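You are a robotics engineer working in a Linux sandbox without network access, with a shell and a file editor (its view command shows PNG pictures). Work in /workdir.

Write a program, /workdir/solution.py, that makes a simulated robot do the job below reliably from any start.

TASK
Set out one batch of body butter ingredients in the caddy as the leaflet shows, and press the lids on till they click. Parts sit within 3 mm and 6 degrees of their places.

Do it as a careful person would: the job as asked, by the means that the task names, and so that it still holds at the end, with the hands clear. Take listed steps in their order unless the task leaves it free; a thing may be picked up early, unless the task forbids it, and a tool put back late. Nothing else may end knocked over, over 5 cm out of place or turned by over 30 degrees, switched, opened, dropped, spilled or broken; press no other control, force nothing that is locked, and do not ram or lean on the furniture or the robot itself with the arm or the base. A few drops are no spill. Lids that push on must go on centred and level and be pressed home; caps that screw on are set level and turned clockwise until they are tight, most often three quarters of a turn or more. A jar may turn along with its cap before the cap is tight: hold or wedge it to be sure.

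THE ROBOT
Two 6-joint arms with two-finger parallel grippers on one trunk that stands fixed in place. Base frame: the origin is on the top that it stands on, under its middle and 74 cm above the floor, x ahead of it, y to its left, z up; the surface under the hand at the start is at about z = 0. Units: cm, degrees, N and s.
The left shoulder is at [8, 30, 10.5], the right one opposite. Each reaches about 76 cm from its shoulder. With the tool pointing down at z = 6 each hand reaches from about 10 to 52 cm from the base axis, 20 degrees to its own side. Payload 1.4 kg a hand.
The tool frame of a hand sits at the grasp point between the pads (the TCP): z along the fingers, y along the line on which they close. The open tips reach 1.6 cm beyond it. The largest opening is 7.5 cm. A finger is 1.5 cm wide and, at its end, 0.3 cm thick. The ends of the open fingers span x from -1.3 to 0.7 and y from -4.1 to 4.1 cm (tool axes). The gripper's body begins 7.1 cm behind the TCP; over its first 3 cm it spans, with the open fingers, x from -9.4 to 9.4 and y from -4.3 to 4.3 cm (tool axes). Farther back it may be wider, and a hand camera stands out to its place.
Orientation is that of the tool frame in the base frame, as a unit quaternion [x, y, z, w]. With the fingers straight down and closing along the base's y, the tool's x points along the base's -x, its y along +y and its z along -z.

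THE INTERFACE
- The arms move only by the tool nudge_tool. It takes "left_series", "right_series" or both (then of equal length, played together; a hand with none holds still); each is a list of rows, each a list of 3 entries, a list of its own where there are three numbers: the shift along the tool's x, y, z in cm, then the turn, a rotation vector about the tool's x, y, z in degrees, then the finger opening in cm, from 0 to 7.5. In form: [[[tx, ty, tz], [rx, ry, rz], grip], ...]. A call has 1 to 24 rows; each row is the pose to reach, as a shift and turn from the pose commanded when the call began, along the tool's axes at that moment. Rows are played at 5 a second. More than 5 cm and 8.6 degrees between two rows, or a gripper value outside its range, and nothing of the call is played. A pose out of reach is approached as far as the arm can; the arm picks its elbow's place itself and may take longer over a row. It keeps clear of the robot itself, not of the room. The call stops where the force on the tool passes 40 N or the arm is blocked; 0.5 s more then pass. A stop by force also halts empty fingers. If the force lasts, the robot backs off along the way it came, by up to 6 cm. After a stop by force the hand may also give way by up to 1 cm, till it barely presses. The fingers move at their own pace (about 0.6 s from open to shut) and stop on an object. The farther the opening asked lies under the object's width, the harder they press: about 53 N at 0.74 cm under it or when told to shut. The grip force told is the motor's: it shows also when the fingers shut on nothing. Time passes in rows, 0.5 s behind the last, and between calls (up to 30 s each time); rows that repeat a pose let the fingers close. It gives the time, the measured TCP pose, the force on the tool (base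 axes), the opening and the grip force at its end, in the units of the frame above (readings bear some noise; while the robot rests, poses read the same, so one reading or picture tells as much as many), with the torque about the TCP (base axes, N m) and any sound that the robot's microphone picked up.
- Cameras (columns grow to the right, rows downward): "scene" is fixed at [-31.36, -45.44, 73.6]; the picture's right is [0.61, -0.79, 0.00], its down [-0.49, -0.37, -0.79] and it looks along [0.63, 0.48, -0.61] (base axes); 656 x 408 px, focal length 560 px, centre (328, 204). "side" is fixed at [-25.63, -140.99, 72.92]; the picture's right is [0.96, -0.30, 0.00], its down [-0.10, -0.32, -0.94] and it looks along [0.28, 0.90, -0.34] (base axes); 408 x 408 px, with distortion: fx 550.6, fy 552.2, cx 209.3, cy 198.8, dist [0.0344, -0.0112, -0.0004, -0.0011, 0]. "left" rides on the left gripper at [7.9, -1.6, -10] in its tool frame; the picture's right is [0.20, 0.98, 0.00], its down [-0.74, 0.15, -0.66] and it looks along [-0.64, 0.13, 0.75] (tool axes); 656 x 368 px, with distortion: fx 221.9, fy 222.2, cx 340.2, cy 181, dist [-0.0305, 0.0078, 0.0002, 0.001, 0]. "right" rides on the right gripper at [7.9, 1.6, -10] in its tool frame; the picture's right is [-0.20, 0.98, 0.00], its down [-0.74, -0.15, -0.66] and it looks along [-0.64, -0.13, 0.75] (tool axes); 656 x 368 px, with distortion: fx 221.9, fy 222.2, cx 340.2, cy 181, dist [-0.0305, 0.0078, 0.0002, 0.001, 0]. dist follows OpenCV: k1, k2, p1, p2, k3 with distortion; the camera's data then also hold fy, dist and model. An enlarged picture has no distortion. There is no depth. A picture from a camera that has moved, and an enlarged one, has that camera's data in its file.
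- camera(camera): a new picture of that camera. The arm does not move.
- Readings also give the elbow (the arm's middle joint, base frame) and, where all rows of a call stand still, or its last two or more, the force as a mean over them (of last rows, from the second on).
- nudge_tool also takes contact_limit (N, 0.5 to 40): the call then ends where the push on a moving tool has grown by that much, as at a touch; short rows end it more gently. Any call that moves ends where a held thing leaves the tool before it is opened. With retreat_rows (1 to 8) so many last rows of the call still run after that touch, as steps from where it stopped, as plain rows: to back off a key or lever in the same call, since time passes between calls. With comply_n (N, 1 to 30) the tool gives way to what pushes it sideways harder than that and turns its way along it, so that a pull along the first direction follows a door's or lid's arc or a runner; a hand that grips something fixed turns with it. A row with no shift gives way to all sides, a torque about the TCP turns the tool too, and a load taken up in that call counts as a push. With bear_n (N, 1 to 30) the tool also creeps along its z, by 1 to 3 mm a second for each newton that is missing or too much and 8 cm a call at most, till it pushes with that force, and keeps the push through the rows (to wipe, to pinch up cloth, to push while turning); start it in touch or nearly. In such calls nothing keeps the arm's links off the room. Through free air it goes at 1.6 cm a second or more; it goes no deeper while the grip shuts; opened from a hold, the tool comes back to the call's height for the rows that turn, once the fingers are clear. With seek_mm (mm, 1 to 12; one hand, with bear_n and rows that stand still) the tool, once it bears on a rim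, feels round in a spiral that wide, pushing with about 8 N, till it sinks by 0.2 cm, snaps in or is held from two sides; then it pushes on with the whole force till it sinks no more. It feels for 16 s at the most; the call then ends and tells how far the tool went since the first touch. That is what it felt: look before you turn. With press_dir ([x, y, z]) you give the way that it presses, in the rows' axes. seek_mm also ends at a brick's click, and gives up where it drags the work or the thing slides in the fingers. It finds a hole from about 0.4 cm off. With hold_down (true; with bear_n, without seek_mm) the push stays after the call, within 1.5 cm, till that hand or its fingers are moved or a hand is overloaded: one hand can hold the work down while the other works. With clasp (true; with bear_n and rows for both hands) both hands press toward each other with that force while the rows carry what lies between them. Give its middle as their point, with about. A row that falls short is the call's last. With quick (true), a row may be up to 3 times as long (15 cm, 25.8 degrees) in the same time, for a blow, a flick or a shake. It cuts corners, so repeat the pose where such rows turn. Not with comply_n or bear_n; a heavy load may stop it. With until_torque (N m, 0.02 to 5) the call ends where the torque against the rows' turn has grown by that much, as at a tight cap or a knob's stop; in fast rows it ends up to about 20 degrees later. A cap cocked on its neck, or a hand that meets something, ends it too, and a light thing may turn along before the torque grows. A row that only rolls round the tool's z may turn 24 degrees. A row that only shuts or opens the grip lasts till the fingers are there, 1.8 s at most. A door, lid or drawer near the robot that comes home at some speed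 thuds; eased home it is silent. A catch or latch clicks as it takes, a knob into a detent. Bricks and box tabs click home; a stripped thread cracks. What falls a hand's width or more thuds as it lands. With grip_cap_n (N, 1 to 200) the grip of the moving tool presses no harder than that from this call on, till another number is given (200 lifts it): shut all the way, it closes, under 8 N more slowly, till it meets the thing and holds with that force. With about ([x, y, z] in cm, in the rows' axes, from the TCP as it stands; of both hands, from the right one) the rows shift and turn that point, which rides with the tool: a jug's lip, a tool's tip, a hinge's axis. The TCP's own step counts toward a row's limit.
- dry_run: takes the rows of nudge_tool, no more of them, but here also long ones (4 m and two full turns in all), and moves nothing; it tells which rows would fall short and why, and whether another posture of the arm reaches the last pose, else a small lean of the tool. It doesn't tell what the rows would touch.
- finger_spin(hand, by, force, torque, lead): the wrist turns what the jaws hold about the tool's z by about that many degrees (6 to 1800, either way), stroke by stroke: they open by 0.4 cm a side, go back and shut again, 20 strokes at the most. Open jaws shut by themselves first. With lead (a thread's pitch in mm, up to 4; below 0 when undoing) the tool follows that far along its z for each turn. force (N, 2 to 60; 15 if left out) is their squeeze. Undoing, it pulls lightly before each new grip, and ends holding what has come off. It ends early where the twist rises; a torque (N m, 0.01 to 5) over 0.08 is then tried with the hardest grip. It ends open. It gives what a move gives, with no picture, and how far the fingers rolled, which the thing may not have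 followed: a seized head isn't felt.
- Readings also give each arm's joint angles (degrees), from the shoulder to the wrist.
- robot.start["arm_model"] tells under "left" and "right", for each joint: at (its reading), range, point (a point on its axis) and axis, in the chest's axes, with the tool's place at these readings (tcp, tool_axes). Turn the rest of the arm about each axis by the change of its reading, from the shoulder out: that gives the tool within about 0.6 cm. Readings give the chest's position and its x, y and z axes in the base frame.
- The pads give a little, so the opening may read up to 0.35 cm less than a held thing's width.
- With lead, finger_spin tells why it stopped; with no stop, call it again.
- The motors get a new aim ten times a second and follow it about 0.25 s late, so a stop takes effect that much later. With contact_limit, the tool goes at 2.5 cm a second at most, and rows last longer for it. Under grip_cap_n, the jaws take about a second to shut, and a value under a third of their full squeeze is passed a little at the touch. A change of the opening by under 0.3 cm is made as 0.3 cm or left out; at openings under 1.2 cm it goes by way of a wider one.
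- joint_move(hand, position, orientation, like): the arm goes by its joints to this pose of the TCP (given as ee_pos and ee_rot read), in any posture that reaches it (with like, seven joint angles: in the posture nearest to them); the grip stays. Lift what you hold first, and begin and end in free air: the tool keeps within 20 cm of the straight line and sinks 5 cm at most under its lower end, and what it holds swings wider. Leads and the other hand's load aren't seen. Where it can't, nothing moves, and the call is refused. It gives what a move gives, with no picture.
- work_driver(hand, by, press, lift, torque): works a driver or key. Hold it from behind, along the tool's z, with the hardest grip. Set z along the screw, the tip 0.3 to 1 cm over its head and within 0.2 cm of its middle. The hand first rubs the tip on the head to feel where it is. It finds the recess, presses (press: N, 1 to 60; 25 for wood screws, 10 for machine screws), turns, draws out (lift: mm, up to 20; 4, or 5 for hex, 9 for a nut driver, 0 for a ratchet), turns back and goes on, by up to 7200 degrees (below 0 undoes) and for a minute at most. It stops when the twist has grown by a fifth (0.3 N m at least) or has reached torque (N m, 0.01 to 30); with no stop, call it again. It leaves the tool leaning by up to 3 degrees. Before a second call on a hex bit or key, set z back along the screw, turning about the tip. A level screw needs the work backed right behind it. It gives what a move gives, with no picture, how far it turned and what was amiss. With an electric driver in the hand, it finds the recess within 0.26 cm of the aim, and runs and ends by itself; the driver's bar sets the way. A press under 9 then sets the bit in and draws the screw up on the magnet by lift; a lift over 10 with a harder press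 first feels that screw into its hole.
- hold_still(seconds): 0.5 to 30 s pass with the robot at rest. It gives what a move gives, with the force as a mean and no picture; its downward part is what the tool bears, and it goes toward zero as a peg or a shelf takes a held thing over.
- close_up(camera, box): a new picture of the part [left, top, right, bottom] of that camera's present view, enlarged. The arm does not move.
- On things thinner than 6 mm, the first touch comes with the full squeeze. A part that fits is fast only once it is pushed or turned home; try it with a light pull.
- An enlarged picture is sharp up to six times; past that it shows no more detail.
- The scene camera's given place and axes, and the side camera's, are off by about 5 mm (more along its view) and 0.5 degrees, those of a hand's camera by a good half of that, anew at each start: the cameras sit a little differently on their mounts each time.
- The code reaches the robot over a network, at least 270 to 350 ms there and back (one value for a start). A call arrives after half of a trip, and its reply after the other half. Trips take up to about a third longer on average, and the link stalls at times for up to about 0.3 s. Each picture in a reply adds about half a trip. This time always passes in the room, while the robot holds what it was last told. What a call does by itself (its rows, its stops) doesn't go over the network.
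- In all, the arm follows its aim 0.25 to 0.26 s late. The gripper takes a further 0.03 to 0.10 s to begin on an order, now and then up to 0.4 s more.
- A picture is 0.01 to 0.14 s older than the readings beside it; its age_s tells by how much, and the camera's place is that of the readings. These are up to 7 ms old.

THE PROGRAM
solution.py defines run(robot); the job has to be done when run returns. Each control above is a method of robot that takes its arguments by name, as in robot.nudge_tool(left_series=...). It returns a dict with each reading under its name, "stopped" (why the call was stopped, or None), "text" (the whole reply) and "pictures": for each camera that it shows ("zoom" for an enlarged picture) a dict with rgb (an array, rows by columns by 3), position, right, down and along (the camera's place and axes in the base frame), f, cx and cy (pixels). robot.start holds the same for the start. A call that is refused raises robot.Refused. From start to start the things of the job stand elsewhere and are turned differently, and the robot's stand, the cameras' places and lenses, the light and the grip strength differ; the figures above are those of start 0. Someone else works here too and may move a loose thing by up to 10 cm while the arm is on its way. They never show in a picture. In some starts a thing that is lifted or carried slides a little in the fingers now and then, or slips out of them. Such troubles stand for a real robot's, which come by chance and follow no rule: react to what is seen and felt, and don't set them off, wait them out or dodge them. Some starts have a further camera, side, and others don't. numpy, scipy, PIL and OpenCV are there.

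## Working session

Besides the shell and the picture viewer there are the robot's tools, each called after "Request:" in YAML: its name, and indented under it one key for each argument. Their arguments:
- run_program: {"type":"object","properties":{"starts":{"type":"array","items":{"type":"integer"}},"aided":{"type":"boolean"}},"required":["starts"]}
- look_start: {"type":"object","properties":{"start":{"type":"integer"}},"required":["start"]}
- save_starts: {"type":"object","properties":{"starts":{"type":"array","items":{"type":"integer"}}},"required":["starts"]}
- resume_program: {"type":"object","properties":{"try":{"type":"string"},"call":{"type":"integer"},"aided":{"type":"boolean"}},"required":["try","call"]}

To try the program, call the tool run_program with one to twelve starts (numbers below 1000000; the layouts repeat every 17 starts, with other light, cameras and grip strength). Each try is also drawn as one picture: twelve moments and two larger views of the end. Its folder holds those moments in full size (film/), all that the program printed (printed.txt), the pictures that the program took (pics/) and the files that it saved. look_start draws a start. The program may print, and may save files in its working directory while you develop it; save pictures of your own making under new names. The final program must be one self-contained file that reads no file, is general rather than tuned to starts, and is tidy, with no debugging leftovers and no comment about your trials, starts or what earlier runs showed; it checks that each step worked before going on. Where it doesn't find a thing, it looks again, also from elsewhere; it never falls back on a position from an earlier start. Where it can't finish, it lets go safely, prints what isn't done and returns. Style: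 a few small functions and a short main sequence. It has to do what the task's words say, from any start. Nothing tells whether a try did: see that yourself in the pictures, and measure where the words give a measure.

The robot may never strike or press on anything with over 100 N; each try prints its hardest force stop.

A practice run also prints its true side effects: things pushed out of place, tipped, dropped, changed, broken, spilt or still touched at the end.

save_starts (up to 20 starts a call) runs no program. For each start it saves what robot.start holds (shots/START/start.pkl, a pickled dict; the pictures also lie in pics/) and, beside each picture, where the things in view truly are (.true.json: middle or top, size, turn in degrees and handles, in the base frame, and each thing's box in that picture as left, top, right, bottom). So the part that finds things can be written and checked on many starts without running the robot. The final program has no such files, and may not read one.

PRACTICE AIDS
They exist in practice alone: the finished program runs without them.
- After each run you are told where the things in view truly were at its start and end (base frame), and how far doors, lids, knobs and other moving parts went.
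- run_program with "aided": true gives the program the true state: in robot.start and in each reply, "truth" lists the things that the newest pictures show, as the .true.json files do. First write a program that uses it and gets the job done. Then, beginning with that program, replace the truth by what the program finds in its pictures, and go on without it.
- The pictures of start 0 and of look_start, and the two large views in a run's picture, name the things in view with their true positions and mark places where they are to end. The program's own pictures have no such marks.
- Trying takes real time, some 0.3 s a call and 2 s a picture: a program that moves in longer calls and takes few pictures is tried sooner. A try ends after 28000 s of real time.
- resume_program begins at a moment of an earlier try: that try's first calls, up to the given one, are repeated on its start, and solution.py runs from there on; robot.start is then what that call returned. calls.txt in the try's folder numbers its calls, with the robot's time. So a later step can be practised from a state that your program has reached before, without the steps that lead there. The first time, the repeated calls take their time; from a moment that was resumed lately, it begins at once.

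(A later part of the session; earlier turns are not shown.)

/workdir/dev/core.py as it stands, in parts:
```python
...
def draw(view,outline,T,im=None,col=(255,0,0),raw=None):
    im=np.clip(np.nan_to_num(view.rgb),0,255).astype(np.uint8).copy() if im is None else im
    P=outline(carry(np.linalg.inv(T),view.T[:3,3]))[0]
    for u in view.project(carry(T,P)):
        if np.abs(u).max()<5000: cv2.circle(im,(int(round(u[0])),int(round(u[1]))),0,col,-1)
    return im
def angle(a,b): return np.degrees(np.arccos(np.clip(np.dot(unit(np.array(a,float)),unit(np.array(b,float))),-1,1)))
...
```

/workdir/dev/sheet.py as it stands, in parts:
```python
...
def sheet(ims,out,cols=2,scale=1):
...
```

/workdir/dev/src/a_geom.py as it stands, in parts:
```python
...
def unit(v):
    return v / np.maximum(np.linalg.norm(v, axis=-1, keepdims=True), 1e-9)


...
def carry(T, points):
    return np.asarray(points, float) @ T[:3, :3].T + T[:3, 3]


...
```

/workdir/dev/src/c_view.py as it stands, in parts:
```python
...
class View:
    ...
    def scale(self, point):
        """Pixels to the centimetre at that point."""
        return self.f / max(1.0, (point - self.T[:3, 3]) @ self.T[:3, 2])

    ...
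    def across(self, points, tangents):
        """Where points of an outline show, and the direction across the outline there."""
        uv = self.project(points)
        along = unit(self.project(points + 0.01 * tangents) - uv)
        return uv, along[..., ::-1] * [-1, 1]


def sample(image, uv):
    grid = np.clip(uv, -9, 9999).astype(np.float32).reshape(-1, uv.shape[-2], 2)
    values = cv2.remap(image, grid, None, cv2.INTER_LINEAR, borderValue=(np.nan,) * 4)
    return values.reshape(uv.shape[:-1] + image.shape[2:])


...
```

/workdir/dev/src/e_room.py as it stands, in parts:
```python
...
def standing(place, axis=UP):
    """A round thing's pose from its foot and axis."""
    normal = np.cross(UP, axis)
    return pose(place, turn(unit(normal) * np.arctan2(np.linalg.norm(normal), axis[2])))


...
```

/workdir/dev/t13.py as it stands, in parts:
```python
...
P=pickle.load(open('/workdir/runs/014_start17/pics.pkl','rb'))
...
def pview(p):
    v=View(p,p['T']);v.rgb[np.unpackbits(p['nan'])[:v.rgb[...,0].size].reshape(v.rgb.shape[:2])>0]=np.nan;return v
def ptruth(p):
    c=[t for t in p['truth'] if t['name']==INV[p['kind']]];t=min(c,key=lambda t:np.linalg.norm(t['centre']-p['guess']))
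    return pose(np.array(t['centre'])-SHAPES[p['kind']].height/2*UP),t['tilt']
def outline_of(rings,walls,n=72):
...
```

View /workdir/v/a.png

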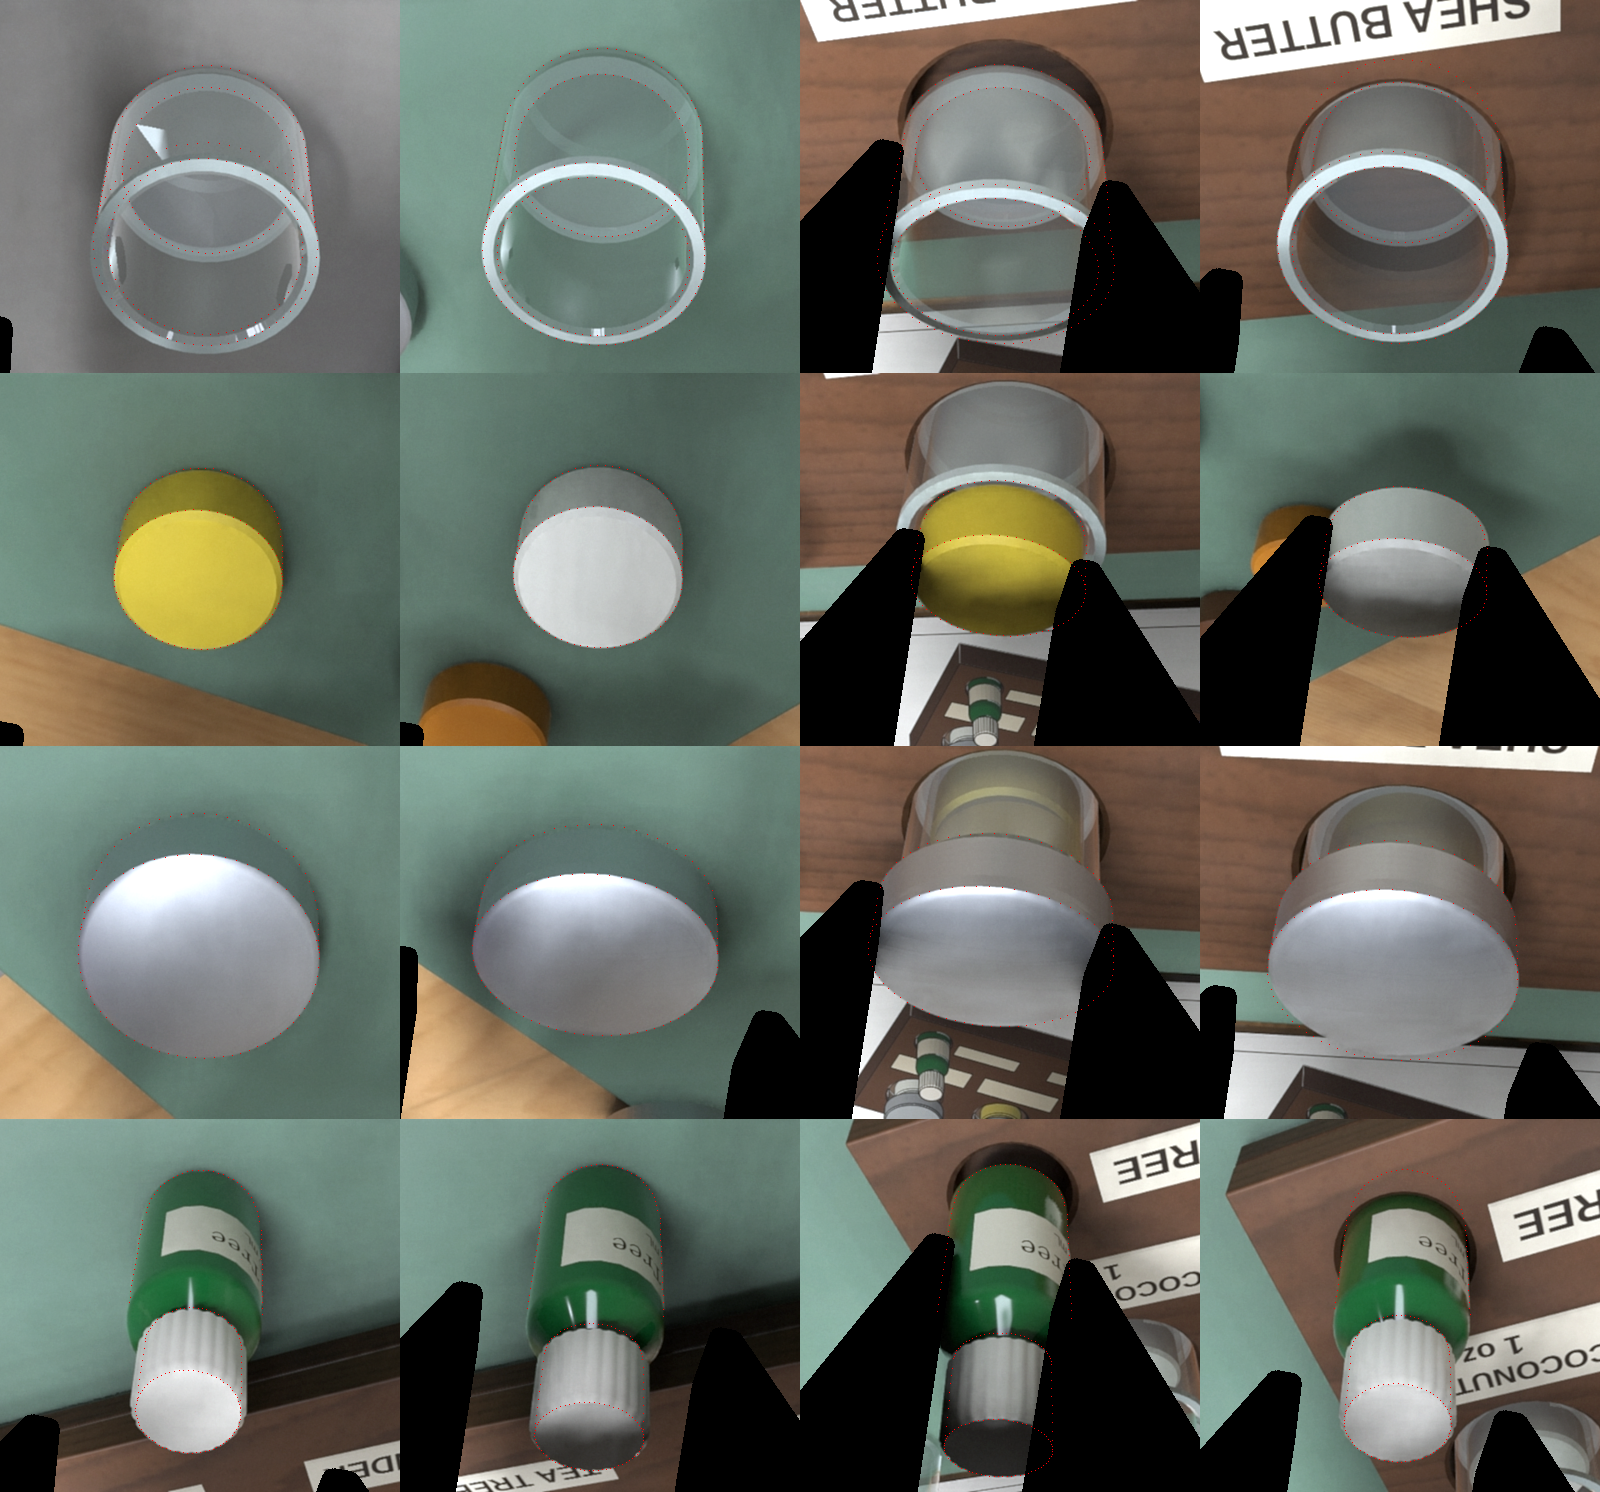

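```bash
cd /workdir/dev; cat > t14.py <<'E'
from t13 import *
import t13
def outline_s(rings,walls,n=72):
    f=outline_of([r[:3] for r in rings],walls,n);sg=np.zeros(20);sg[:len(rings)]=[r[3] for r in rings]
    def g(eye):
        a,b,_=f(eye);g.I=f.I;return a,b,sg[f.I]*np.sign(eye[2]-1)
    return g
MM={POT:([[2.3,3.8,1,1],[2.0,3.8,1,-1],[2.3,0.1,-1,0],[2.0,.4,0,1]],[[2.3,0,3.8]]),
   DISC:([[1.8,1.4,1,0],[1.75,0,-1,0]],[[1.8,0,1.4]]),
   LID:([[2.6,1.3,1,0],[2.6,0,-1,0]],[[2.6,0,1.3]]),
   VIAL:([[1.0,7,1,0],[1.0,5,-1,0],[1.4,0,-1,0]],[[1.45,0,4],[1.0,5,7]])}
def strength(v,T,o):
    p,t,s=o(carry(np.linalg.inv(T),v.T[:3,3]));uv,n=v.across(carry(T,p),t@T[:3,:3].T)
    d=sample(v.rgb,(uv+n*1.0)[None])[0]-sample(v.rgb,(uv-n*1.0)[None])[0]
    e=np.where(s==0,np.linalg.norm(d,axis=1)/1.7,s*d.mean(1));return np.nanmean(np.sign(e)*np.sqrt(np.abs(e)))
if __name__=='__main__':
  for S,(rings,walls) in MM.items():
    ps=[p for p in P[::2] if SHAPES[p['kind']] is S and (p['tag'] in('hover','near','lifted') or p['tag']=='servo' )]
    V=[pview(p) for p in ps];T0=[ptruth(p)[0] for p in ps]
    for it in range(3):
        F=[fit(v,outline_s(rings,walls),T,(.5,.1),(.5,.3,.15,.08,.05)) for v,T in zip(V,T0)]
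        print(S,'share',np.mean([f[1] for f in F]).round(2),'tilt',np.mean([angle(f[0][:3,2],UP) for f in F]).round(2),'depth',np.mean([(f[0][:3,3]-T[:3,3])@unit(T[:3,3]-v.T[:3,3]) for f,T,v in zip(F,T0,V)]).round(2))
        for r in rings:
            best=max((np.nanmean([strength(v,f[0],outline_s([[r[0]+a,r[1]+b,*r[2:]]],[])) for v,f in zip(V,F)]),a,b) for a in np.arange(-.12,.13,.02) for b in np.arange(-.15,.16,.03))
            r[0]=round(r[0]+best[1],2);r[1]=round(r[1]+best[2],2);print('  ',r,round(best[0],1),end='')
        for w in walls:
            best=max((np.nanmean([strength(v,f[0],outline_s([[0.01,-90,-1,0]],[[w[0]+a,*w[1:]]])) for v,f in zip(V,F)]),a) for a in np.arange(-.1,.11,.01))
            w[0]=round(w[0]+best[1],2);print('  ',w,round(best[0],1),end='')
        print()
E
python3 t14.py 2>&1 | grep -v Warn | sed 's/np.float64//g'
```

```text
  e=np.where(s==0,np.linalg.norm(d,axis=1)/1.7,s*d.mean(1));return np.nanmean(np.sign(e)*np.sqrt(np.abs(e)))
Shape(radius=2.3, height=3.8, hold=2.9, squeeze=20) share 0.33 tilt 2.8 depth 0.24
   [(2.28), (3.8), 1, 1] 2.2   [(2.02), (3.8), 1, -1] 2.5   [(2.3), (0.1), -1, 0] 4.9   [(1.98), (0.4), 0, 1] 1.2   [(2.3), 0, 3.8] 5.2
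Shape(radius=2.3, height=3.8, hold=2.9, squeeze=20) share 0.38 tilt 2.6 depth 0.2
   [(2.26), (3.8), 1, 1] 2.4   [(2.04), (3.8), 1, -1] 2.6   [(2.32), (0.13), -1, 0] 5.1   [(1.96), (0.4), 0, 1] 1.4   [(2.3), 0, 3.8] 5.5
Shape(radius=2.3, height=3.8, hold=2.9, squeeze=20) share 0.39 tilt 2.57 depth 0.18
   [(2.26), (3.8), 1, 1] 2.5   [(2.06), (3.8), 1, -1] 2.7   [(2.32), (0.13), -1, 0] 5.1   [(1.96), (0.4), 0, 1] 1.5   [(2.3), 0, 3.8] 5.9
Shape(radius=1.8, height=1.5, hold=1.4, squeeze=6) share 0.7 tilt 0.81 depth 0.18
   [(1.8), (1.4), 1, 0] 6.9   [(1.85), (0.12), -1, 0] 5.3   [(1.8), 0, 1.4] 4.8
Shape(radius=1.8, height=1.5, hold=1.4, squeeze=6) share 0.79 tilt 1.22 depth 0.33
   [(1.8), (1.4), 1, 0] 6.5   [(1.85), (0.12), -1, 0] 6.3   [(1.84), 0, 1.4] 4.8
Shape(radius=1.8, height=1.5, hold=1.4, squeeze=6) share 0.82 tilt 1.22 depth 0.33
   [(1.8), (1.4), 1, 0] 6.5   [(1.85), (0.12), -1, 0] 6.3   [(1.84), 0, 1.4] 4.9
Shape(radius=2.6, height=1.3, hold=1.15, squeeze=30) share 0.68 tilt 0.51 depth 0.17
   [(2.6), (1.3), 1, 0] 6.8   [(2.62), (0.09), -1, 0] 3.6   [(2.61), 0, 1.3] 3.1
Shape(radius=2.6, height=1.3, hold=1.15, squeeze=30) share 0.79 tilt 0.53 depth 0.15
   [(2.6), (1.3), 1, 0] 6.9   [(2.64), (0.12), -1, 0] 4.0   [(2.61), 0, 1.3] 3.2
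Shape(radius=2.6, height=1.3, hold=1.15, squeeze=30) share 0.79 tilt 0.5 depth 0.15
   [(2.6), (1.3), 1, 0] 6.9   [(2.64), (0.12), -1, 0] 4.0   [(2.61), 0, 1.3] 3.1
Shape(radius=1.45, height=7.0, hold=3.8, squeeze=20) share 0.53 tilt 0.3 depth 0.12
   [(1.0), (7.0), 1, 0] 5.9   [(1.06), (5.15), -1, 0] 7.0   [(1.46), (0.09), -1, 0] 4.4   [(1.45), 0, 4] 4.0   [(1.1), 5, 7] 7.9
Shape(radius=1.45, height=7.0, hold=3.8, squeeze=20) share 0.64 tilt 1.45 depth -0.01
   [(1.0), (7.0), 1, 0] 5.5   [(1.1), (5.21), -1, 0] 7.6   [(1.46), (0.09), -1, 0] 4.9   [(1.45), 0, 4] 3.4   [(1.11), 5, 7] 8.4
Shape(radius=1.45, height=7.0, hold=3.8, squeeze=20) share 0.67 tilt 1.34 depth -0.02
   [(1.0), (7.0), 1, 0] 5.5   [(1.1), (5.21), -1, 0] 7.9   [(1.46), (0.09), -1, 0] 4.8   [(1.44), 0, 4] 3.4   [(1.11), 5, 7] 8.9
```

```bash
cd /workdir/dev; sed -i 's/\[\[2.3,3.8,1,1\],\[2.0,3.8,1,-1\],\[2.3,0.1,-1,0\],\[2.0,.4,0,1\]\]/[[2.3,3.8,1,-1],[2.0,3.8,1,1],[2.3,0.1,-1,0],[2.0,.4,0,1],[2.2,.3,0,-1]]/; s/\[\[1.0,7,1,0\],\[1.0,5,-1,0\],\[1.4,0,-1,0\]\],\[\[1.45,0,4\],\[1.0,5,7\]\]/[[1.05,7,1,0],[1.1,5.2,-1,0],[1.45,0.1,-1,0]],[[1.45,0,4],[1.1,5.2,7]]/' t14.py; sed -i 's/  for S,(rings,walls) in MM.items():/  for S,(rings,walls) in list(MM.items())[::3]:/' t14.py; python3 t14.py 2>&1 | grep -v Warn | sed 's/np.float64//g'
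cat > t15.py <<'E'
from t14 import *
ims=[]
for i in [0,18,12,22,106,108,114,118]:
    p=P[i];v=pview(p);T,tilt=ptruth(p);o=outline_s(*MM[SHAPES[p['kind']]])
    T2,sh,se=fit(v,o,T,(.5,.1),(.5,.3,.15,.08,.05))
    print(i,p['kind'],p['tag'],(T2[:3,3]-T[:3,3]),'tilt %.1f'%angle(T2[:3,2],UP),tilt,'%.2f %.2f'%(sh,se))
    ims.append(draw(v,o,T2)[:,130:530])
sheet(ims,'/workdir/v/a.png',4)
E
python3 t15.py
```

```text
Shape(radius=2.3, height=3.8, hold=2.9, squeeze=20) share 0.33 tilt 1.58 depth 0.07
   [(2.28), (3.8), 1, -1] 3.3   [(2.04), (3.8), 1, 1] 2.9   [(2.3), (0.1), -1, 0] 5.3   [(1.96), (0.37), 0, 1] 1.3   [(2.32), (0.15), 0, -1] 2.9   [(2.29), 0, 3.8] 5.2
Shape(radius=2.3, height=3.8, hold=2.9, squeeze=20) share 0.47 tilt 1.55 depth 0.05
   [(2.28), (3.8), 1, -1] 3.6   [(2.04), (3.8), 1, 1] 3.3   [(2.3), (0.1), -1, 0] 5.5   [(1.96), (0.4), 0, 1] 1.5   [(2.32), (0.15), 0, -1] 3.4   [(2.28), 0, 3.8] 4.8
Shape(radius=2.3, height=3.8, hold=2.9, squeeze=20) share 0.47 tilt 1.55 depth 0.04
   [(2.28), (3.8), 1, -1] 3.6   [(2.04), (3.8), 1, 1] 3.4   [(2.3), (0.1), -1, 0] 5.5   [(1.96), (0.4), 0, 1] 1.6   [(2.32), (0.15), 0, -1] 3.4   [(2.27), 0, 3.8] 4.6
Shape(radius=1.45, height=7.0, hold=3.8, squeeze=20) share 0.54 tilt 1.63 depth 0.11
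   [(1.03), (7.0), 1, 0] 5.0   [(1.1), (5.2), -1, 0] 7.8   [(1.47), (0.13), -1, 0] 4.3   [(1.45), 0, 4] 3.7   [(1.11), 5.2, 7] 7.9
Shape(radius=1.45, height=7.0, hold=3.8, squeeze=20) share 0.63 tilt 1.64 depth 0.06
   [(1.03), (7.0), 1, 0] 5.4   [(1.1), (5.2), -1, 0] 7.8   [(1.47), (0.13), -1, 0] 4.9   [(1.46), 0, 4] 3.5   [(1.12), 5.2, 7] 8.9
Shape(radius=1.45, height=7.0, hold=3.8, squeeze=20) share 0.65 tilt 1.65 depth 0.06
   [(1.03), (7.0), 1, 0] 5.5   [(1.1), (5.2), -1, 0] 7.7   [(1.47), (0.13), -1, 0] 4.9   [(1.46), 0, 4] 3.5   [(1.12), 5.2, 7] 8.9
0 pot hover [ 0.18 -0.3   0.37] tilt 0.9 0 0.36 1.00
18 pot hover [ 0.26 -0.2   0.1 ] tilt 1.9 0 0.35 1.00
12 pot servo [ 0.01 -0.03  0.22] tilt 1.9 2 0.24 0.77
22 pot lifted [ 0.17 -0.12  0.25] tilt 1.7 1 0.28 0.81
106 teatree hover [ 0.01 -0.1  -0.13] tilt 0.7 0 0.53 1.00
108 teatree near [ 0.11 -0.07 -0.14] tilt 1.1 0 0.53 1.00
114 teatree servo [-0.42  0.05  0.07] tilt 5.1 0 0.44 0.70
118 teatree after [ 0.01 -0.06 -0.12] tilt 2.0 0 0.48 1.00
```

View /workdir/v/a.png

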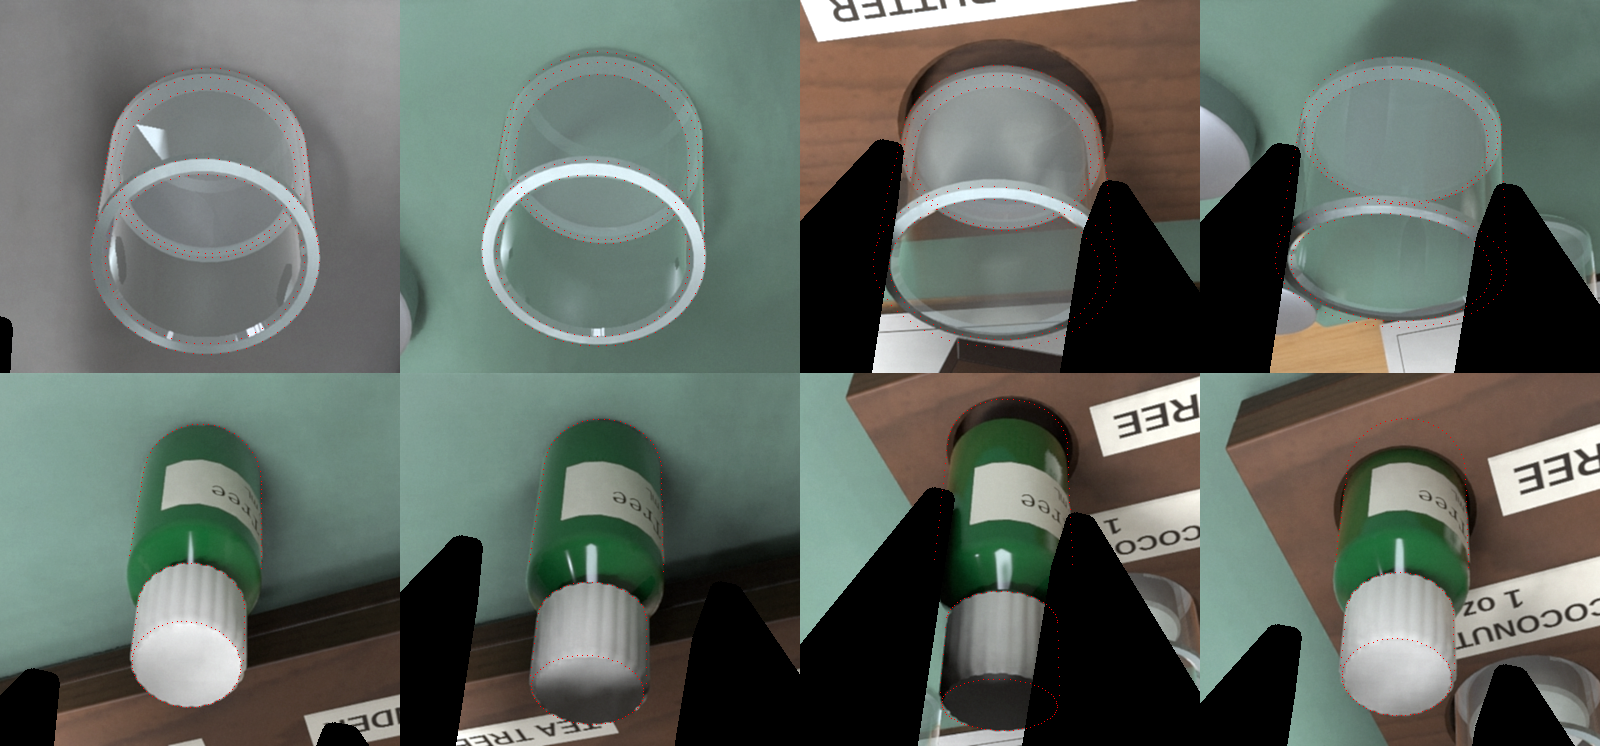

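```bash
cd /workdir/dev; cat > vis2.py <<'E'
from t10 import *
from scipy.ndimage import distance_transform_edt,maximum_filter
from functools import lru_cache

def edge_field(rgb):
    """For each pixel the distance to the nearest edge, and that edge's doubled direction times its clearness."""
    smooth = cv2.GaussianBlur(np.sqrt(rgb) * 16, (5, 5), 0.8)
    slopes = [np.nan_to_num(cv2.Sobel(smooth, -1, *order)) for order in ((1, 0), (0, 1))]
    edges = cv2.Canny(*[s.astype(np.int16) for s in slopes], 12, 20, L2gradient=True)
    slope = slopes[0] + 1j * slopes[1]
    doubled = -(slope ** 2).sum(2) / ((np.abs(slope) ** 2).sum(2) + 900)
    distance, nearest = distance_transform_edt(edges == 0, return_indices=True)
    doubled = doubled[tuple(nearest)]
    return np.dstack([distance + 0 * smooth[..., 0], doubled.real, doubled.imag]).astype(np.float32)

RW={POT:([(2.29,3.8,0),(2.04,3.8,1),(2.3,.12,0)],[(2.3,.1,3.8)]),
    DISC:([(1.8,1.4,1),(1.8,.1,-1)],[(1.8,.1,1.4)]),
    LID:([(2.6,1.3,1),(2.6,.08,-1)],[(2.6,0,1.3)]),
    VIAL:([(1.05,7,1),(1.1,5.2,-1),(1.45,.1,-1)],[(1.45,.1,4),(1.1,5.2,7)])}
@lru_cache
def curves(shape,count):
    s,one=np.linspace(-1,1,count),np.ones(count)
    rings,walls=RW[shape]
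    rows=[(r*one,z*one,a,b,f*one) for r,z,face in rings for a,b,f in ((s,0*s,0),(-s,np.pi*(1+s),face))]
    rows+=[(r*one,np.linspace(z0,z1,count),side*one,0*s,0*s) for r,z0,z1 in walls for side in(-1,1)]
    return np.array(rows,np.float32).transpose(1,0,2)

def outlines(view,shape,middles,axes,count):
    r,z,a,b,face=curves(shape,count);z=z-shape.height/2
    middles,axes=((middles-view.T[:3,3])@view.T[:3,:3]).astype(np.float32),(axes@view.T[:3,:3]).astype(np.float32)
    above=-(middles*axes).sum(1,keepdims=True)
    front=-middles-above*axes
    angle=np.arccos(np.minimum(1,r[:,:1]/np.linalg.norm(front,axis=1)[:,None,None]))*a+b
    front=unit(front)
    x,y,depth=(m[:,None,None]+r*(np.cos(angle)*f[:,None,None]+np.sin(angle)*s[:,None,None])+z*u[:,None,None] for m,f,s,u in zip(middles.T,front.T,np.cross(axes,front).T,axes.T))
    return (x+1j*y)*(view.f/np.maximum(depth,1))+complex(*view.centre),face[:,0]*(above-z[:,0])>=0

def agreement(views,shape,middles,axes,blur,count=10):
    total=length=0
    for view in views:
        uv,shows=outlines(view,shape,middles,axes,count)
        along=uv[...,2:]-uv[...,:-2];size=np.abs(along)+1e-6
        at=uv[...,1:-1].reshape(len(uv),-1)
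        f=sample(view.edges,np.dstack([at.real,at.imag])).reshape(*size.shape,3)
        d=(along/size)**2
        near=1/(1+(f[...,0]/max(1.0,blur*view.scale(middles[0])))**2)
        value=np.maximum(0,f[...,1]*d.real+f[...,2]*d.imag)**2*near
        w=size*shows[...,None]
        total=total+(np.nan_to_num(value,nan=.25)*w).sum((1,2));length=length+w.sum((1,2))
    return total/length

def evolve(views,shape,middle,axis,basis,blurs,rng,n=120,prior=.01,count=10):
    """basis: rows of (shift, axis change), one spread each."""
    def score(x,blur):
        d=x@basis
        return agreement(views,shape,middle+d[:,:3],unit(axis+d[:,3:]),blur,count)-prior*(x**2).sum(1)
    x=rng.normal(size=(6*n,len(basis)));x[0]=0
    for blur in blurs:
        s=score(x,blur);o=np.argsort(-s)[:n//4];best=x[o];top=s[o[0]]
        a,b,c=best[rng.integers(len(best),size=(3,n))]
        x=np.vstack([best,a+.6*(b-c)+.1*blur*rng.normal(size=a.shape)])
    d=best[0]@basis
    return middle+d[:3],unit(axis+d[3:]),top
def free(axis,shift,tilt):
    R=standing(np.zeros(3),axis)[:3,:2].T
    return np.vstack([np.c_[np.diag(np.broadcast_to(shift,3)),np.zeros((3,3))],np.c_[np.zeros((2,3)),R*tilt]])
def draw2(view,shape,m,a,im=None,col=(255,0,0)):
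    im=np.clip(np.nan_to_num(view.rgb),0,255).astype(np.uint8).copy() if im is None else im
    uv,sh=outlines(view,shape,m[None],a[None],24)
    for u in uv[0][sh[0]].ravel():
        if abs(u)<5000: cv2.circle(im,(int(round(u.real)),int(round(u.imag))),0,col,-1)
    return im
E
cat > t15.py <<'E'
from vis2 import *
from t13 import P,pview,ptruth
rng=np.random.default_rng(0);ims=[];t0=time.time()
for i in range(0,len(P),2):
    p=P[i]
    if p['tag'] not in('hover','near','lifted','servo'):continue
    v=pview(p);v.edges=edge_field(v.rgb);T,tilt=ptruth(p);S=SHAPES[p['kind']];m=T[:3,3]+S.height/2*UP;R=[]
    for k in range(4):
        R.append(evolve([v],S,m+rng.normal(size=3)*.3,UP,free(UP,.5,.2),np.geomspace(.3,.04,20),rng,prior=.003))
    b=max(R,key=lambda r:r[2])
    print(i,p['kind'],p['tag'],b[0]-m,'tilt %.1f'%angle(b[1],UP),tilt,np.array([r[2] for r in R]),np.array([np.linalg.norm(r[0]-b[0]) for r in R]))
    if i in(0,12,22,44,86,98,106,114):
        ims.append(draw2(v,S,*b[:2])[:,130:530])
        if i in(0,12,98,114):ims.append((np.nan_to_num(np.hypot(v.edges[...,1],v.edges[...,2])*(v.edges[...,0]<.5))*255).astype('u1')[:,130:530])
print(time.time()-t0)
sheet(ims,'/workdir/v/a.png',4)
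E
python3 t15.py
```

```text
0 pot hover [ 0.21 -0.38  0.3 ] tilt 2.5 0 [0.65 0.62 0.64 0.64] [0.   0.01 0.   0.  ]
2 pot near [ 0.26 -0.21  0.39] tilt 1.5 0 [0.63 0.6  0.6  0.6 ] [0.   0.21 0.19 0.2 ]
4 pot lifted [ 0.24 -0.13  0.26] tilt 1.1 0 [0.54 0.52 0.52 0.52] [0.   0.33 0.34 0.31]
6 pot servo [ 0.28 -0.17 -0.14] tilt 2.8 1 [0.58 0.58 0.58 0.58] [0.01 0.01 0.   0.  ]
8 pot servo [ 0.34 -0.05 -0.18] tilt 2.5 1 [0.57 0.57 0.57 0.57] [0.   0.   0.01 0.01]
10 pot servo [ 0.41 -0.02 -0.2 ] tilt 2.3 1 [0.56 0.56 0.55 0.55] [0.   0.   0.01 0.68]
12 pot servo [ 0.35 -0.09 -0.17] tilt 2.7 2 [0.57 0.57 0.57 0.57] [0.01 0.01 0.01 0.  ]
18 pot hover [ 0.31 -0.22 -0.01] tilt 2.0 0 [0.65 0.65 0.65 0.65] [0.   0.01 0.   0.  ]
20 pot near [ 0.3  -0.17 -0.12] tilt 2.2 0 [0.56 0.57 0.57 0.56] [0.   0.   0.01 0.  ]
22 pot lifted [ 0.2  -0.14  0.11] tilt 0.8 1 [0.51 0.51 0.52 0.52] [0.   0.02 0.   0.  ]
24 pot servo [ 0.22 -0.06  0.03] tilt 0.7 0 [0.53 0.55 0.54 0.55] [0.04 0.01 0.01 0.  ]
26 pot servo [ 0.25 -0.01  0.03] tilt 0.8 0 [0.48 0.51 0.53 0.52] [0.11 0.03 0.   0.01]
28 pot servo [ 0.21 -0.04 -0.01] tilt 0.8 0 [0.55 0.55 0.55 0.55] [0.01 0.   0.   0.01]
30 pot servo [ 0.06 -0.1  -0.02] tilt 0.8 1 [0.55 0.55 0.55 0.54] [0.01 0.   0.   0.  ]
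36 shea hover [ 0.12  0.05 -0.1 ] tilt 0.5 0 [0.86 0.86 0.86 0.86] [0.   0.   0.01 0.  ]
38 shea near [ 0.1   0.09 -0.05] tilt 0.5 0 [0.85 0.86 0.87 0.87] [0.01 0.01 0.   0.01]
40 shea lifted [ 0.17 -0.11 -0.03] tilt 0.6 0 [0.73 0.72 0.73 0.72] [0.   0.02 0.01 0.01]
42 shea servo [ 0.2  -0.14 -0.13] tilt 0.6 1 [0.69 0.68 0.69 0.68] [0.01 0.01 0.   0.01]
44 shea servo [ 0.25 -0.15 -0.13] tilt 0.3 1 [0.69 0.69 0.69 0.69] [0.01 0.   0.01 0.02]
46 shea servo [ 0.17 -0.1  -0.09] tilt 0.6 1 [0.7  0.57 0.69 0.7 ] [0.   0.95 0.03 0.  ]
48 shea servo [ 0.28 -0.01 -0.11] tilt 0.8 2 [0.71 0.71 0.61 0.71] [0.   0.01 0.29 0.01]
54 shea hover [ 0.02  0.07 -0.05] tilt 1.1 0 [0.85 0.85 0.85 0.85] [0.   0.01 0.01 0.  ]
56 shea near [0.12 0.01 0.  ] tilt 1.0 0 [0.8  0.79 0.79 0.8 ] [0.   0.01 0.01 0.01]
58 shea lifted [ 0.17 -0.05  0.07] tilt 1.1 0 [0.68 0.68 0.68 0.68] [0.   0.01 0.01 0.02]
60 shea servo [ 0.34  0.02 -0.14] tilt 1.2 0 [0.67 0.66 0.66 0.67] [0.03 0.04 0.03 0.  ]
62 shea servo [ 0.28 -0.06 -0.01] tilt 0.8 0 [0.62 0.53 0.65 0.65] [0.05 0.86 0.   0.04]
68 coconut hover [ 0.04  0.03 -0.06] tilt 0.6 0 [0.9 0.9 0.9 0.9] [0.01 0.03 0.01 0.  ]
70 coconut near [ 0.02  0.04 -0.02] tilt 0.8 0 [0.9 0.9 0.9 0.9] [0.   0.   0.01 0.01]
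72 coconut lifted [ 0.14 -0.12  0.05] tilt 1.2 0 [0.69 0.7  0.7  0.69] [0.03 0.   0.   0.01]
74 coconut servo [ 0.22 -0.1  -0.11] tilt 0.7 0 [0.67 0.66 0.66 0.66] [0.   0.01 0.02 0.03]
76 coconut servo [ 0.23 -0.   -0.  ] tilt 1.4 1 [0.67 0.67 0.67 0.67] [0.   0.09 0.   0.01]
78 coconut servo [ 0.26 -0.01 -0.  ] tilt 0.4 1 [0.71 0.71 0.71 0.71] [0.01 0.01 0.01 0.  ]
80 coconut servo [ 0.27  0.   -0.01] tilt 0.9 1 [0.67 0.67 0.65 0.67] [0.   0.02 0.05 0.02]
86 lid hover [ 0.17 -0.15  0.11] tilt 0.6 0 [0.57 0.57 0.57 0.57] [0.   0.02 0.01 0.  ]
88 lid near [ 0.09 -0.17  0.1 ] tilt 0.4 0 [0.63 0.63 0.63 0.63] [0.01 0.02 0.02 0.  ]
90 lid lifted [ 0.21 -0.11  0.12] tilt 0.8 1 [0.63 0.63 0.64 0.64] [0.01 0.01 0.   0.  ]
92 lid servo [ 0.03 -0.09 -0.05] tilt 0.7 0 [0.65 0.64 0.64 0.65] [0.   0.01 0.01 0.  ]
94 lid servo [ 0.09 -0.09 -0.11] tilt 0.6 0 [0.66 0.65 0.66 0.65] [0.   0.   0.   0.01]
96 lid servo [ 0.07 -0.04 -0.1 ] tilt 0.7 1 [0.64 0.64 0.63 0.64] [0.01 0.   0.   0.  ]
98 lid servo [ 0.11  0.03 -0.1 ] tilt 0.6 1 [0.66 0.66 0.66 0.65] [0.01 0.   0.02 0.01]
106 teatree hover [ 0.04 -0.12 -0.1 ] tilt 0.5 0 [0.6  0.61 0.61 0.61] [0.01 0.03 0.   0.01]
108 teatree near [ 0.24 -0.12 -0.23] tilt 1.6 0 [0.57 0.55 0.57 0.56] [0.   0.02 0.   0.  ]
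110 teatree lifted [ 0.27 -0.11 -0.19] tilt 1.2 1 [0.51 0.51 0.52 0.52] [0.01 0.01 0.01 0.  ]
112 teatree servo [ 0.17 -0.15 -0.02] tilt 0.2 0 [0.54 0.5  0.5  0.5 ] [0.  0.4 0.4 0.4]
114 teatree servo [ 0.31 -0.16 -0.13] tilt 0.9 0 [0.55 0.55 0.49 0.5 ] [0.01 0.   0.57 1.04]
3.817561626434326
```

View /workdir/v/a.png

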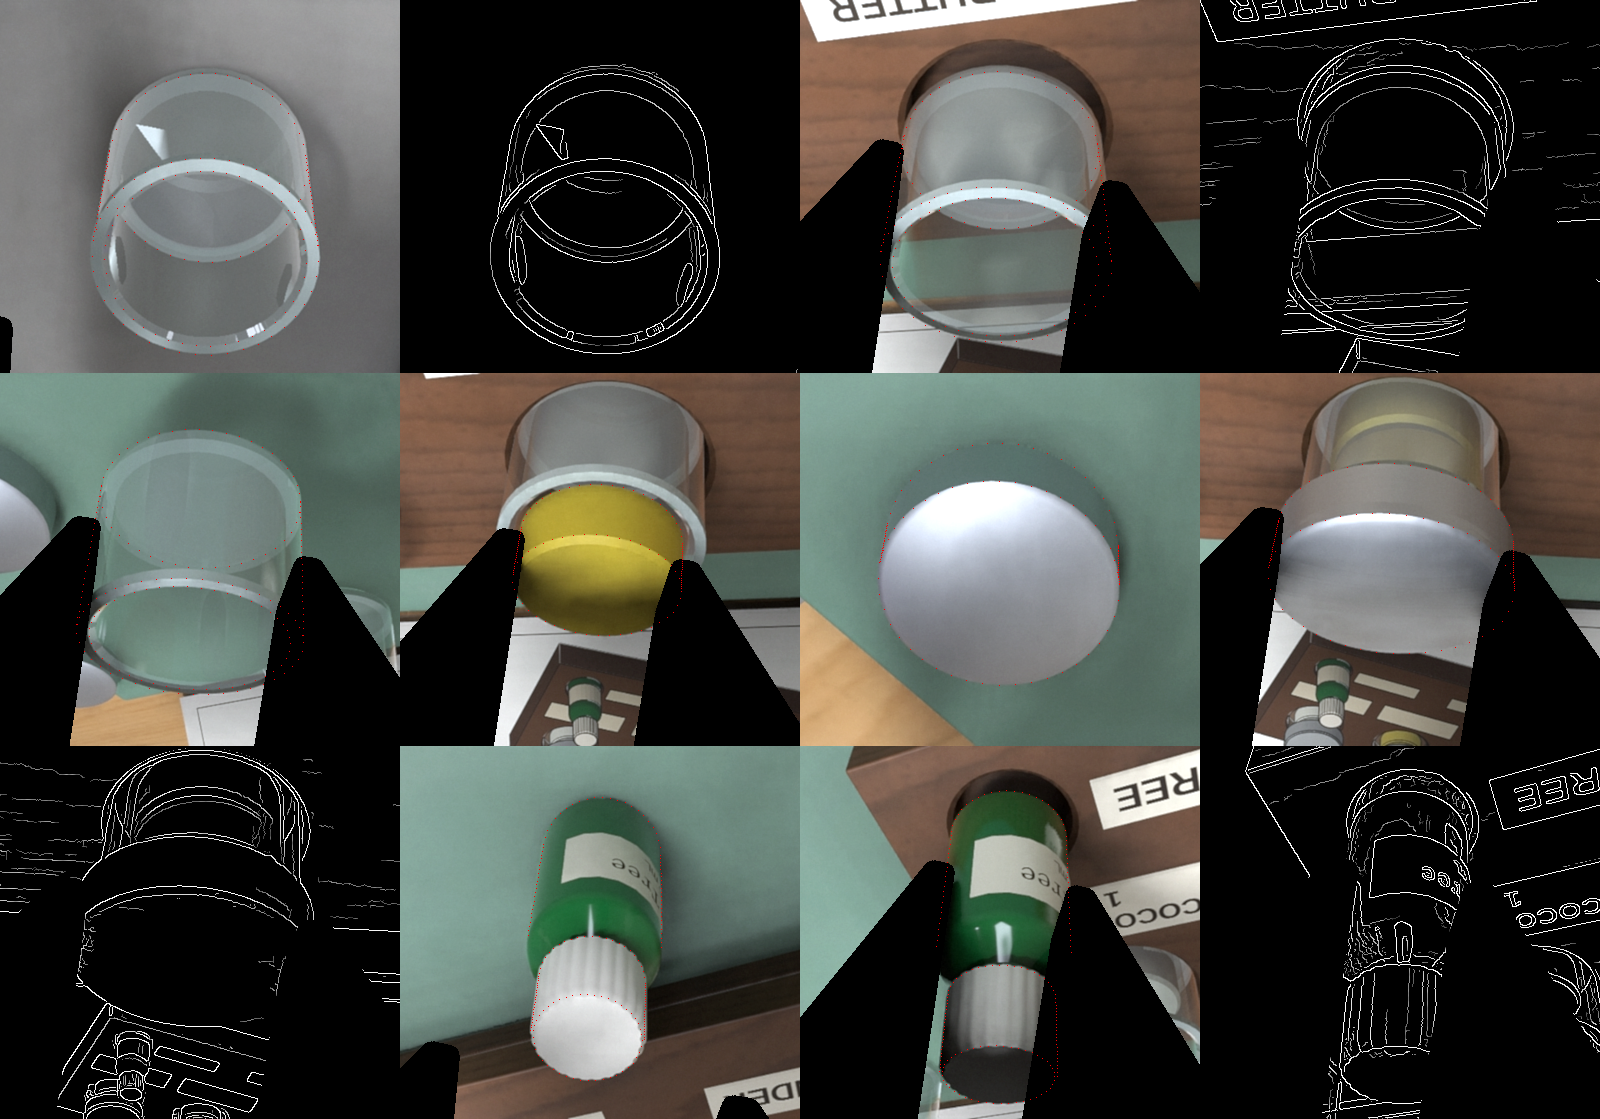

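```bash
cd /workdir/dev; cat > t16.py <<'E'
from vis2 import *
from t13 import P,pview,ptruth
rng=np.random.default_rng(0)
def setm(S,rings,walls): RW[S]=(rings,walls);curves.cache_clear()
def run(S,rings,walls,rr,zz,faces):
    ps=[p for p in P[::2] if SHAPES[p['kind']] is S and p['tag'] in('hover','near','lifted','servo')];V=[pview(p) for p in ps]
    for v in V:v.edges=edge_field(v.rgb)
    setm(S,rings,walls);F=[]
    for p,v in zip(ps,V):
        m=ptruth(p)[0][:3,3]+S.height/2*UP
        F.append(max((evolve([v],S,m,UP,free(UP,.4,.1),np.geomspace(.2,.02,25),rng,prior=.003,count=20) for k in range(4)),key=lambda r:r[2]))
    print(S.radius,'score %.3f'%np.mean([f[2] for f in F]),'tilt %.2f'%np.mean([angle(f[1],UP) for f in F]),'depth',np.array([(f[0]-ptruth(p)[0][:3,3]-S.height/2*UP)@unit(f[0]-v.T[:3,3]) for f,p,v in zip(F,ps,V)]))
    for face in faces:
        M=np.zeros((len(rr),len(zz)))
        for i,r in enumerate(rr):
            for j,z in enumerate(zz):
                setm(S,[(r,z,face)],[]);M[i,j]=np.mean([agreement([v],S,f[0][None],f[1][None],.02,24)[0] for v,f in zip(V,F)])
        pk=np.argwhere((M==maximum_filter(M,5))&(M>.3));print(' face',face,sorted([(round(M[i,j],2),round(rr[i],2),round(zz[j],2)) for i,j in pk])[::-1][:7])
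    setm(S,rings,walls)
if __name__=='__main__':
    run(POT,[(2.3,3.8,0),(2.04,3.8,0),(2.3,.12,-1)],[(2.3,.1,3.8)],np.arange(1.9,2.36,.02),np.r_[np.arange(-.1,.6,.025),np.arange(3.6,3.95,.025)],[0,-1])
    run(DISC,*RW[DISC],np.arange(1.6,1.9,.02),np.r_[np.arange(-.1,.3,.025),np.arange(1.25,1.6,.025)],[1,-1])
    run(LID,*RW[LID],np.arange(2.5,2.7,.02),np.r_[np.arange(-.1,.3,.025),np.arange(1.15,1.45,.025)],[1,-1])
    run(VIAL,*RW[VIAL],np.arange(.95,1.55,.025),np.arange(-.1,7.2,.05),[-1])
E
python3 t16.py | sed 's/np.float64//g; s/np.float32//g'
```

```text
2.3 score 0.573 tilt 0.94 depth [-0.18 -0.11 -0.06  0.02  0.05  0.11  0.09 -0.04  0.1   0.15  0.18  0.18  0.2   0.14]
 face 0 [((0.59), (2.06), (3.8)), ((0.58), (2.3), (3.8)), ((0.52), (2.3), (0.37)), ((0.4), (2.32), (0.15)), ((0.4), (2.3), (3.6)), ((0.39), (1.94), (3.68)), ((0.38), (2.14), (3.9))]
 face -1 [((0.71), (2.3), (0.12)), ((0.64), (2.06), (3.8)), ((0.63), (2.3), (0.37)), ((0.6), (2.3), (3.8)), ((0.45), (2.3), (3.6)), ((0.44), (1.94), (0.37))]
1.8 score 0.673 tilt 0.73 depth [0.15 0.14 0.15 0.28 0.26 0.24 0.3  0.04 0.03 0.03 0.33 0.27 0.06 0.02 0.   0.23 0.2  0.21 0.19]
 face 1 [((0.67), (1.8), (1.4)), ((0.43), (1.82), (0.12)), ((0.42), (1.66), (1.5))]
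 face -1 [((0.76), (1.8), (0.1)), ((0.7), (1.8), (1.4)), ((0.36), (1.7), (1.55))]
2.6 score 0.599 tilt 0.52 depth [0.05 0.05 0.14 0.08 0.19 0.15 0.15]
 face 1 [((0.65), (2.6), (1.3)), ((0.33), (2.5), (1.37))]
 face -1 [((0.71), (2.6), (1.3)), ((0.49), (2.62), (0.1))]
1.45 score 0.476 tilt 0.96 depth [0.13 0.25 0.34 0.33 0.36]
 face -1 [((0.72), (1.48), (0.15)), ((0.54), (1.08), (5.15)), ((0.51), (1.43), (1.7)), ((0.49), (1.43), (3.55)), ((0.37), (0.95), (6.95)), ((0.36), (1.02), (7.0)), ((0.33), (1.12), (3.2))]
```

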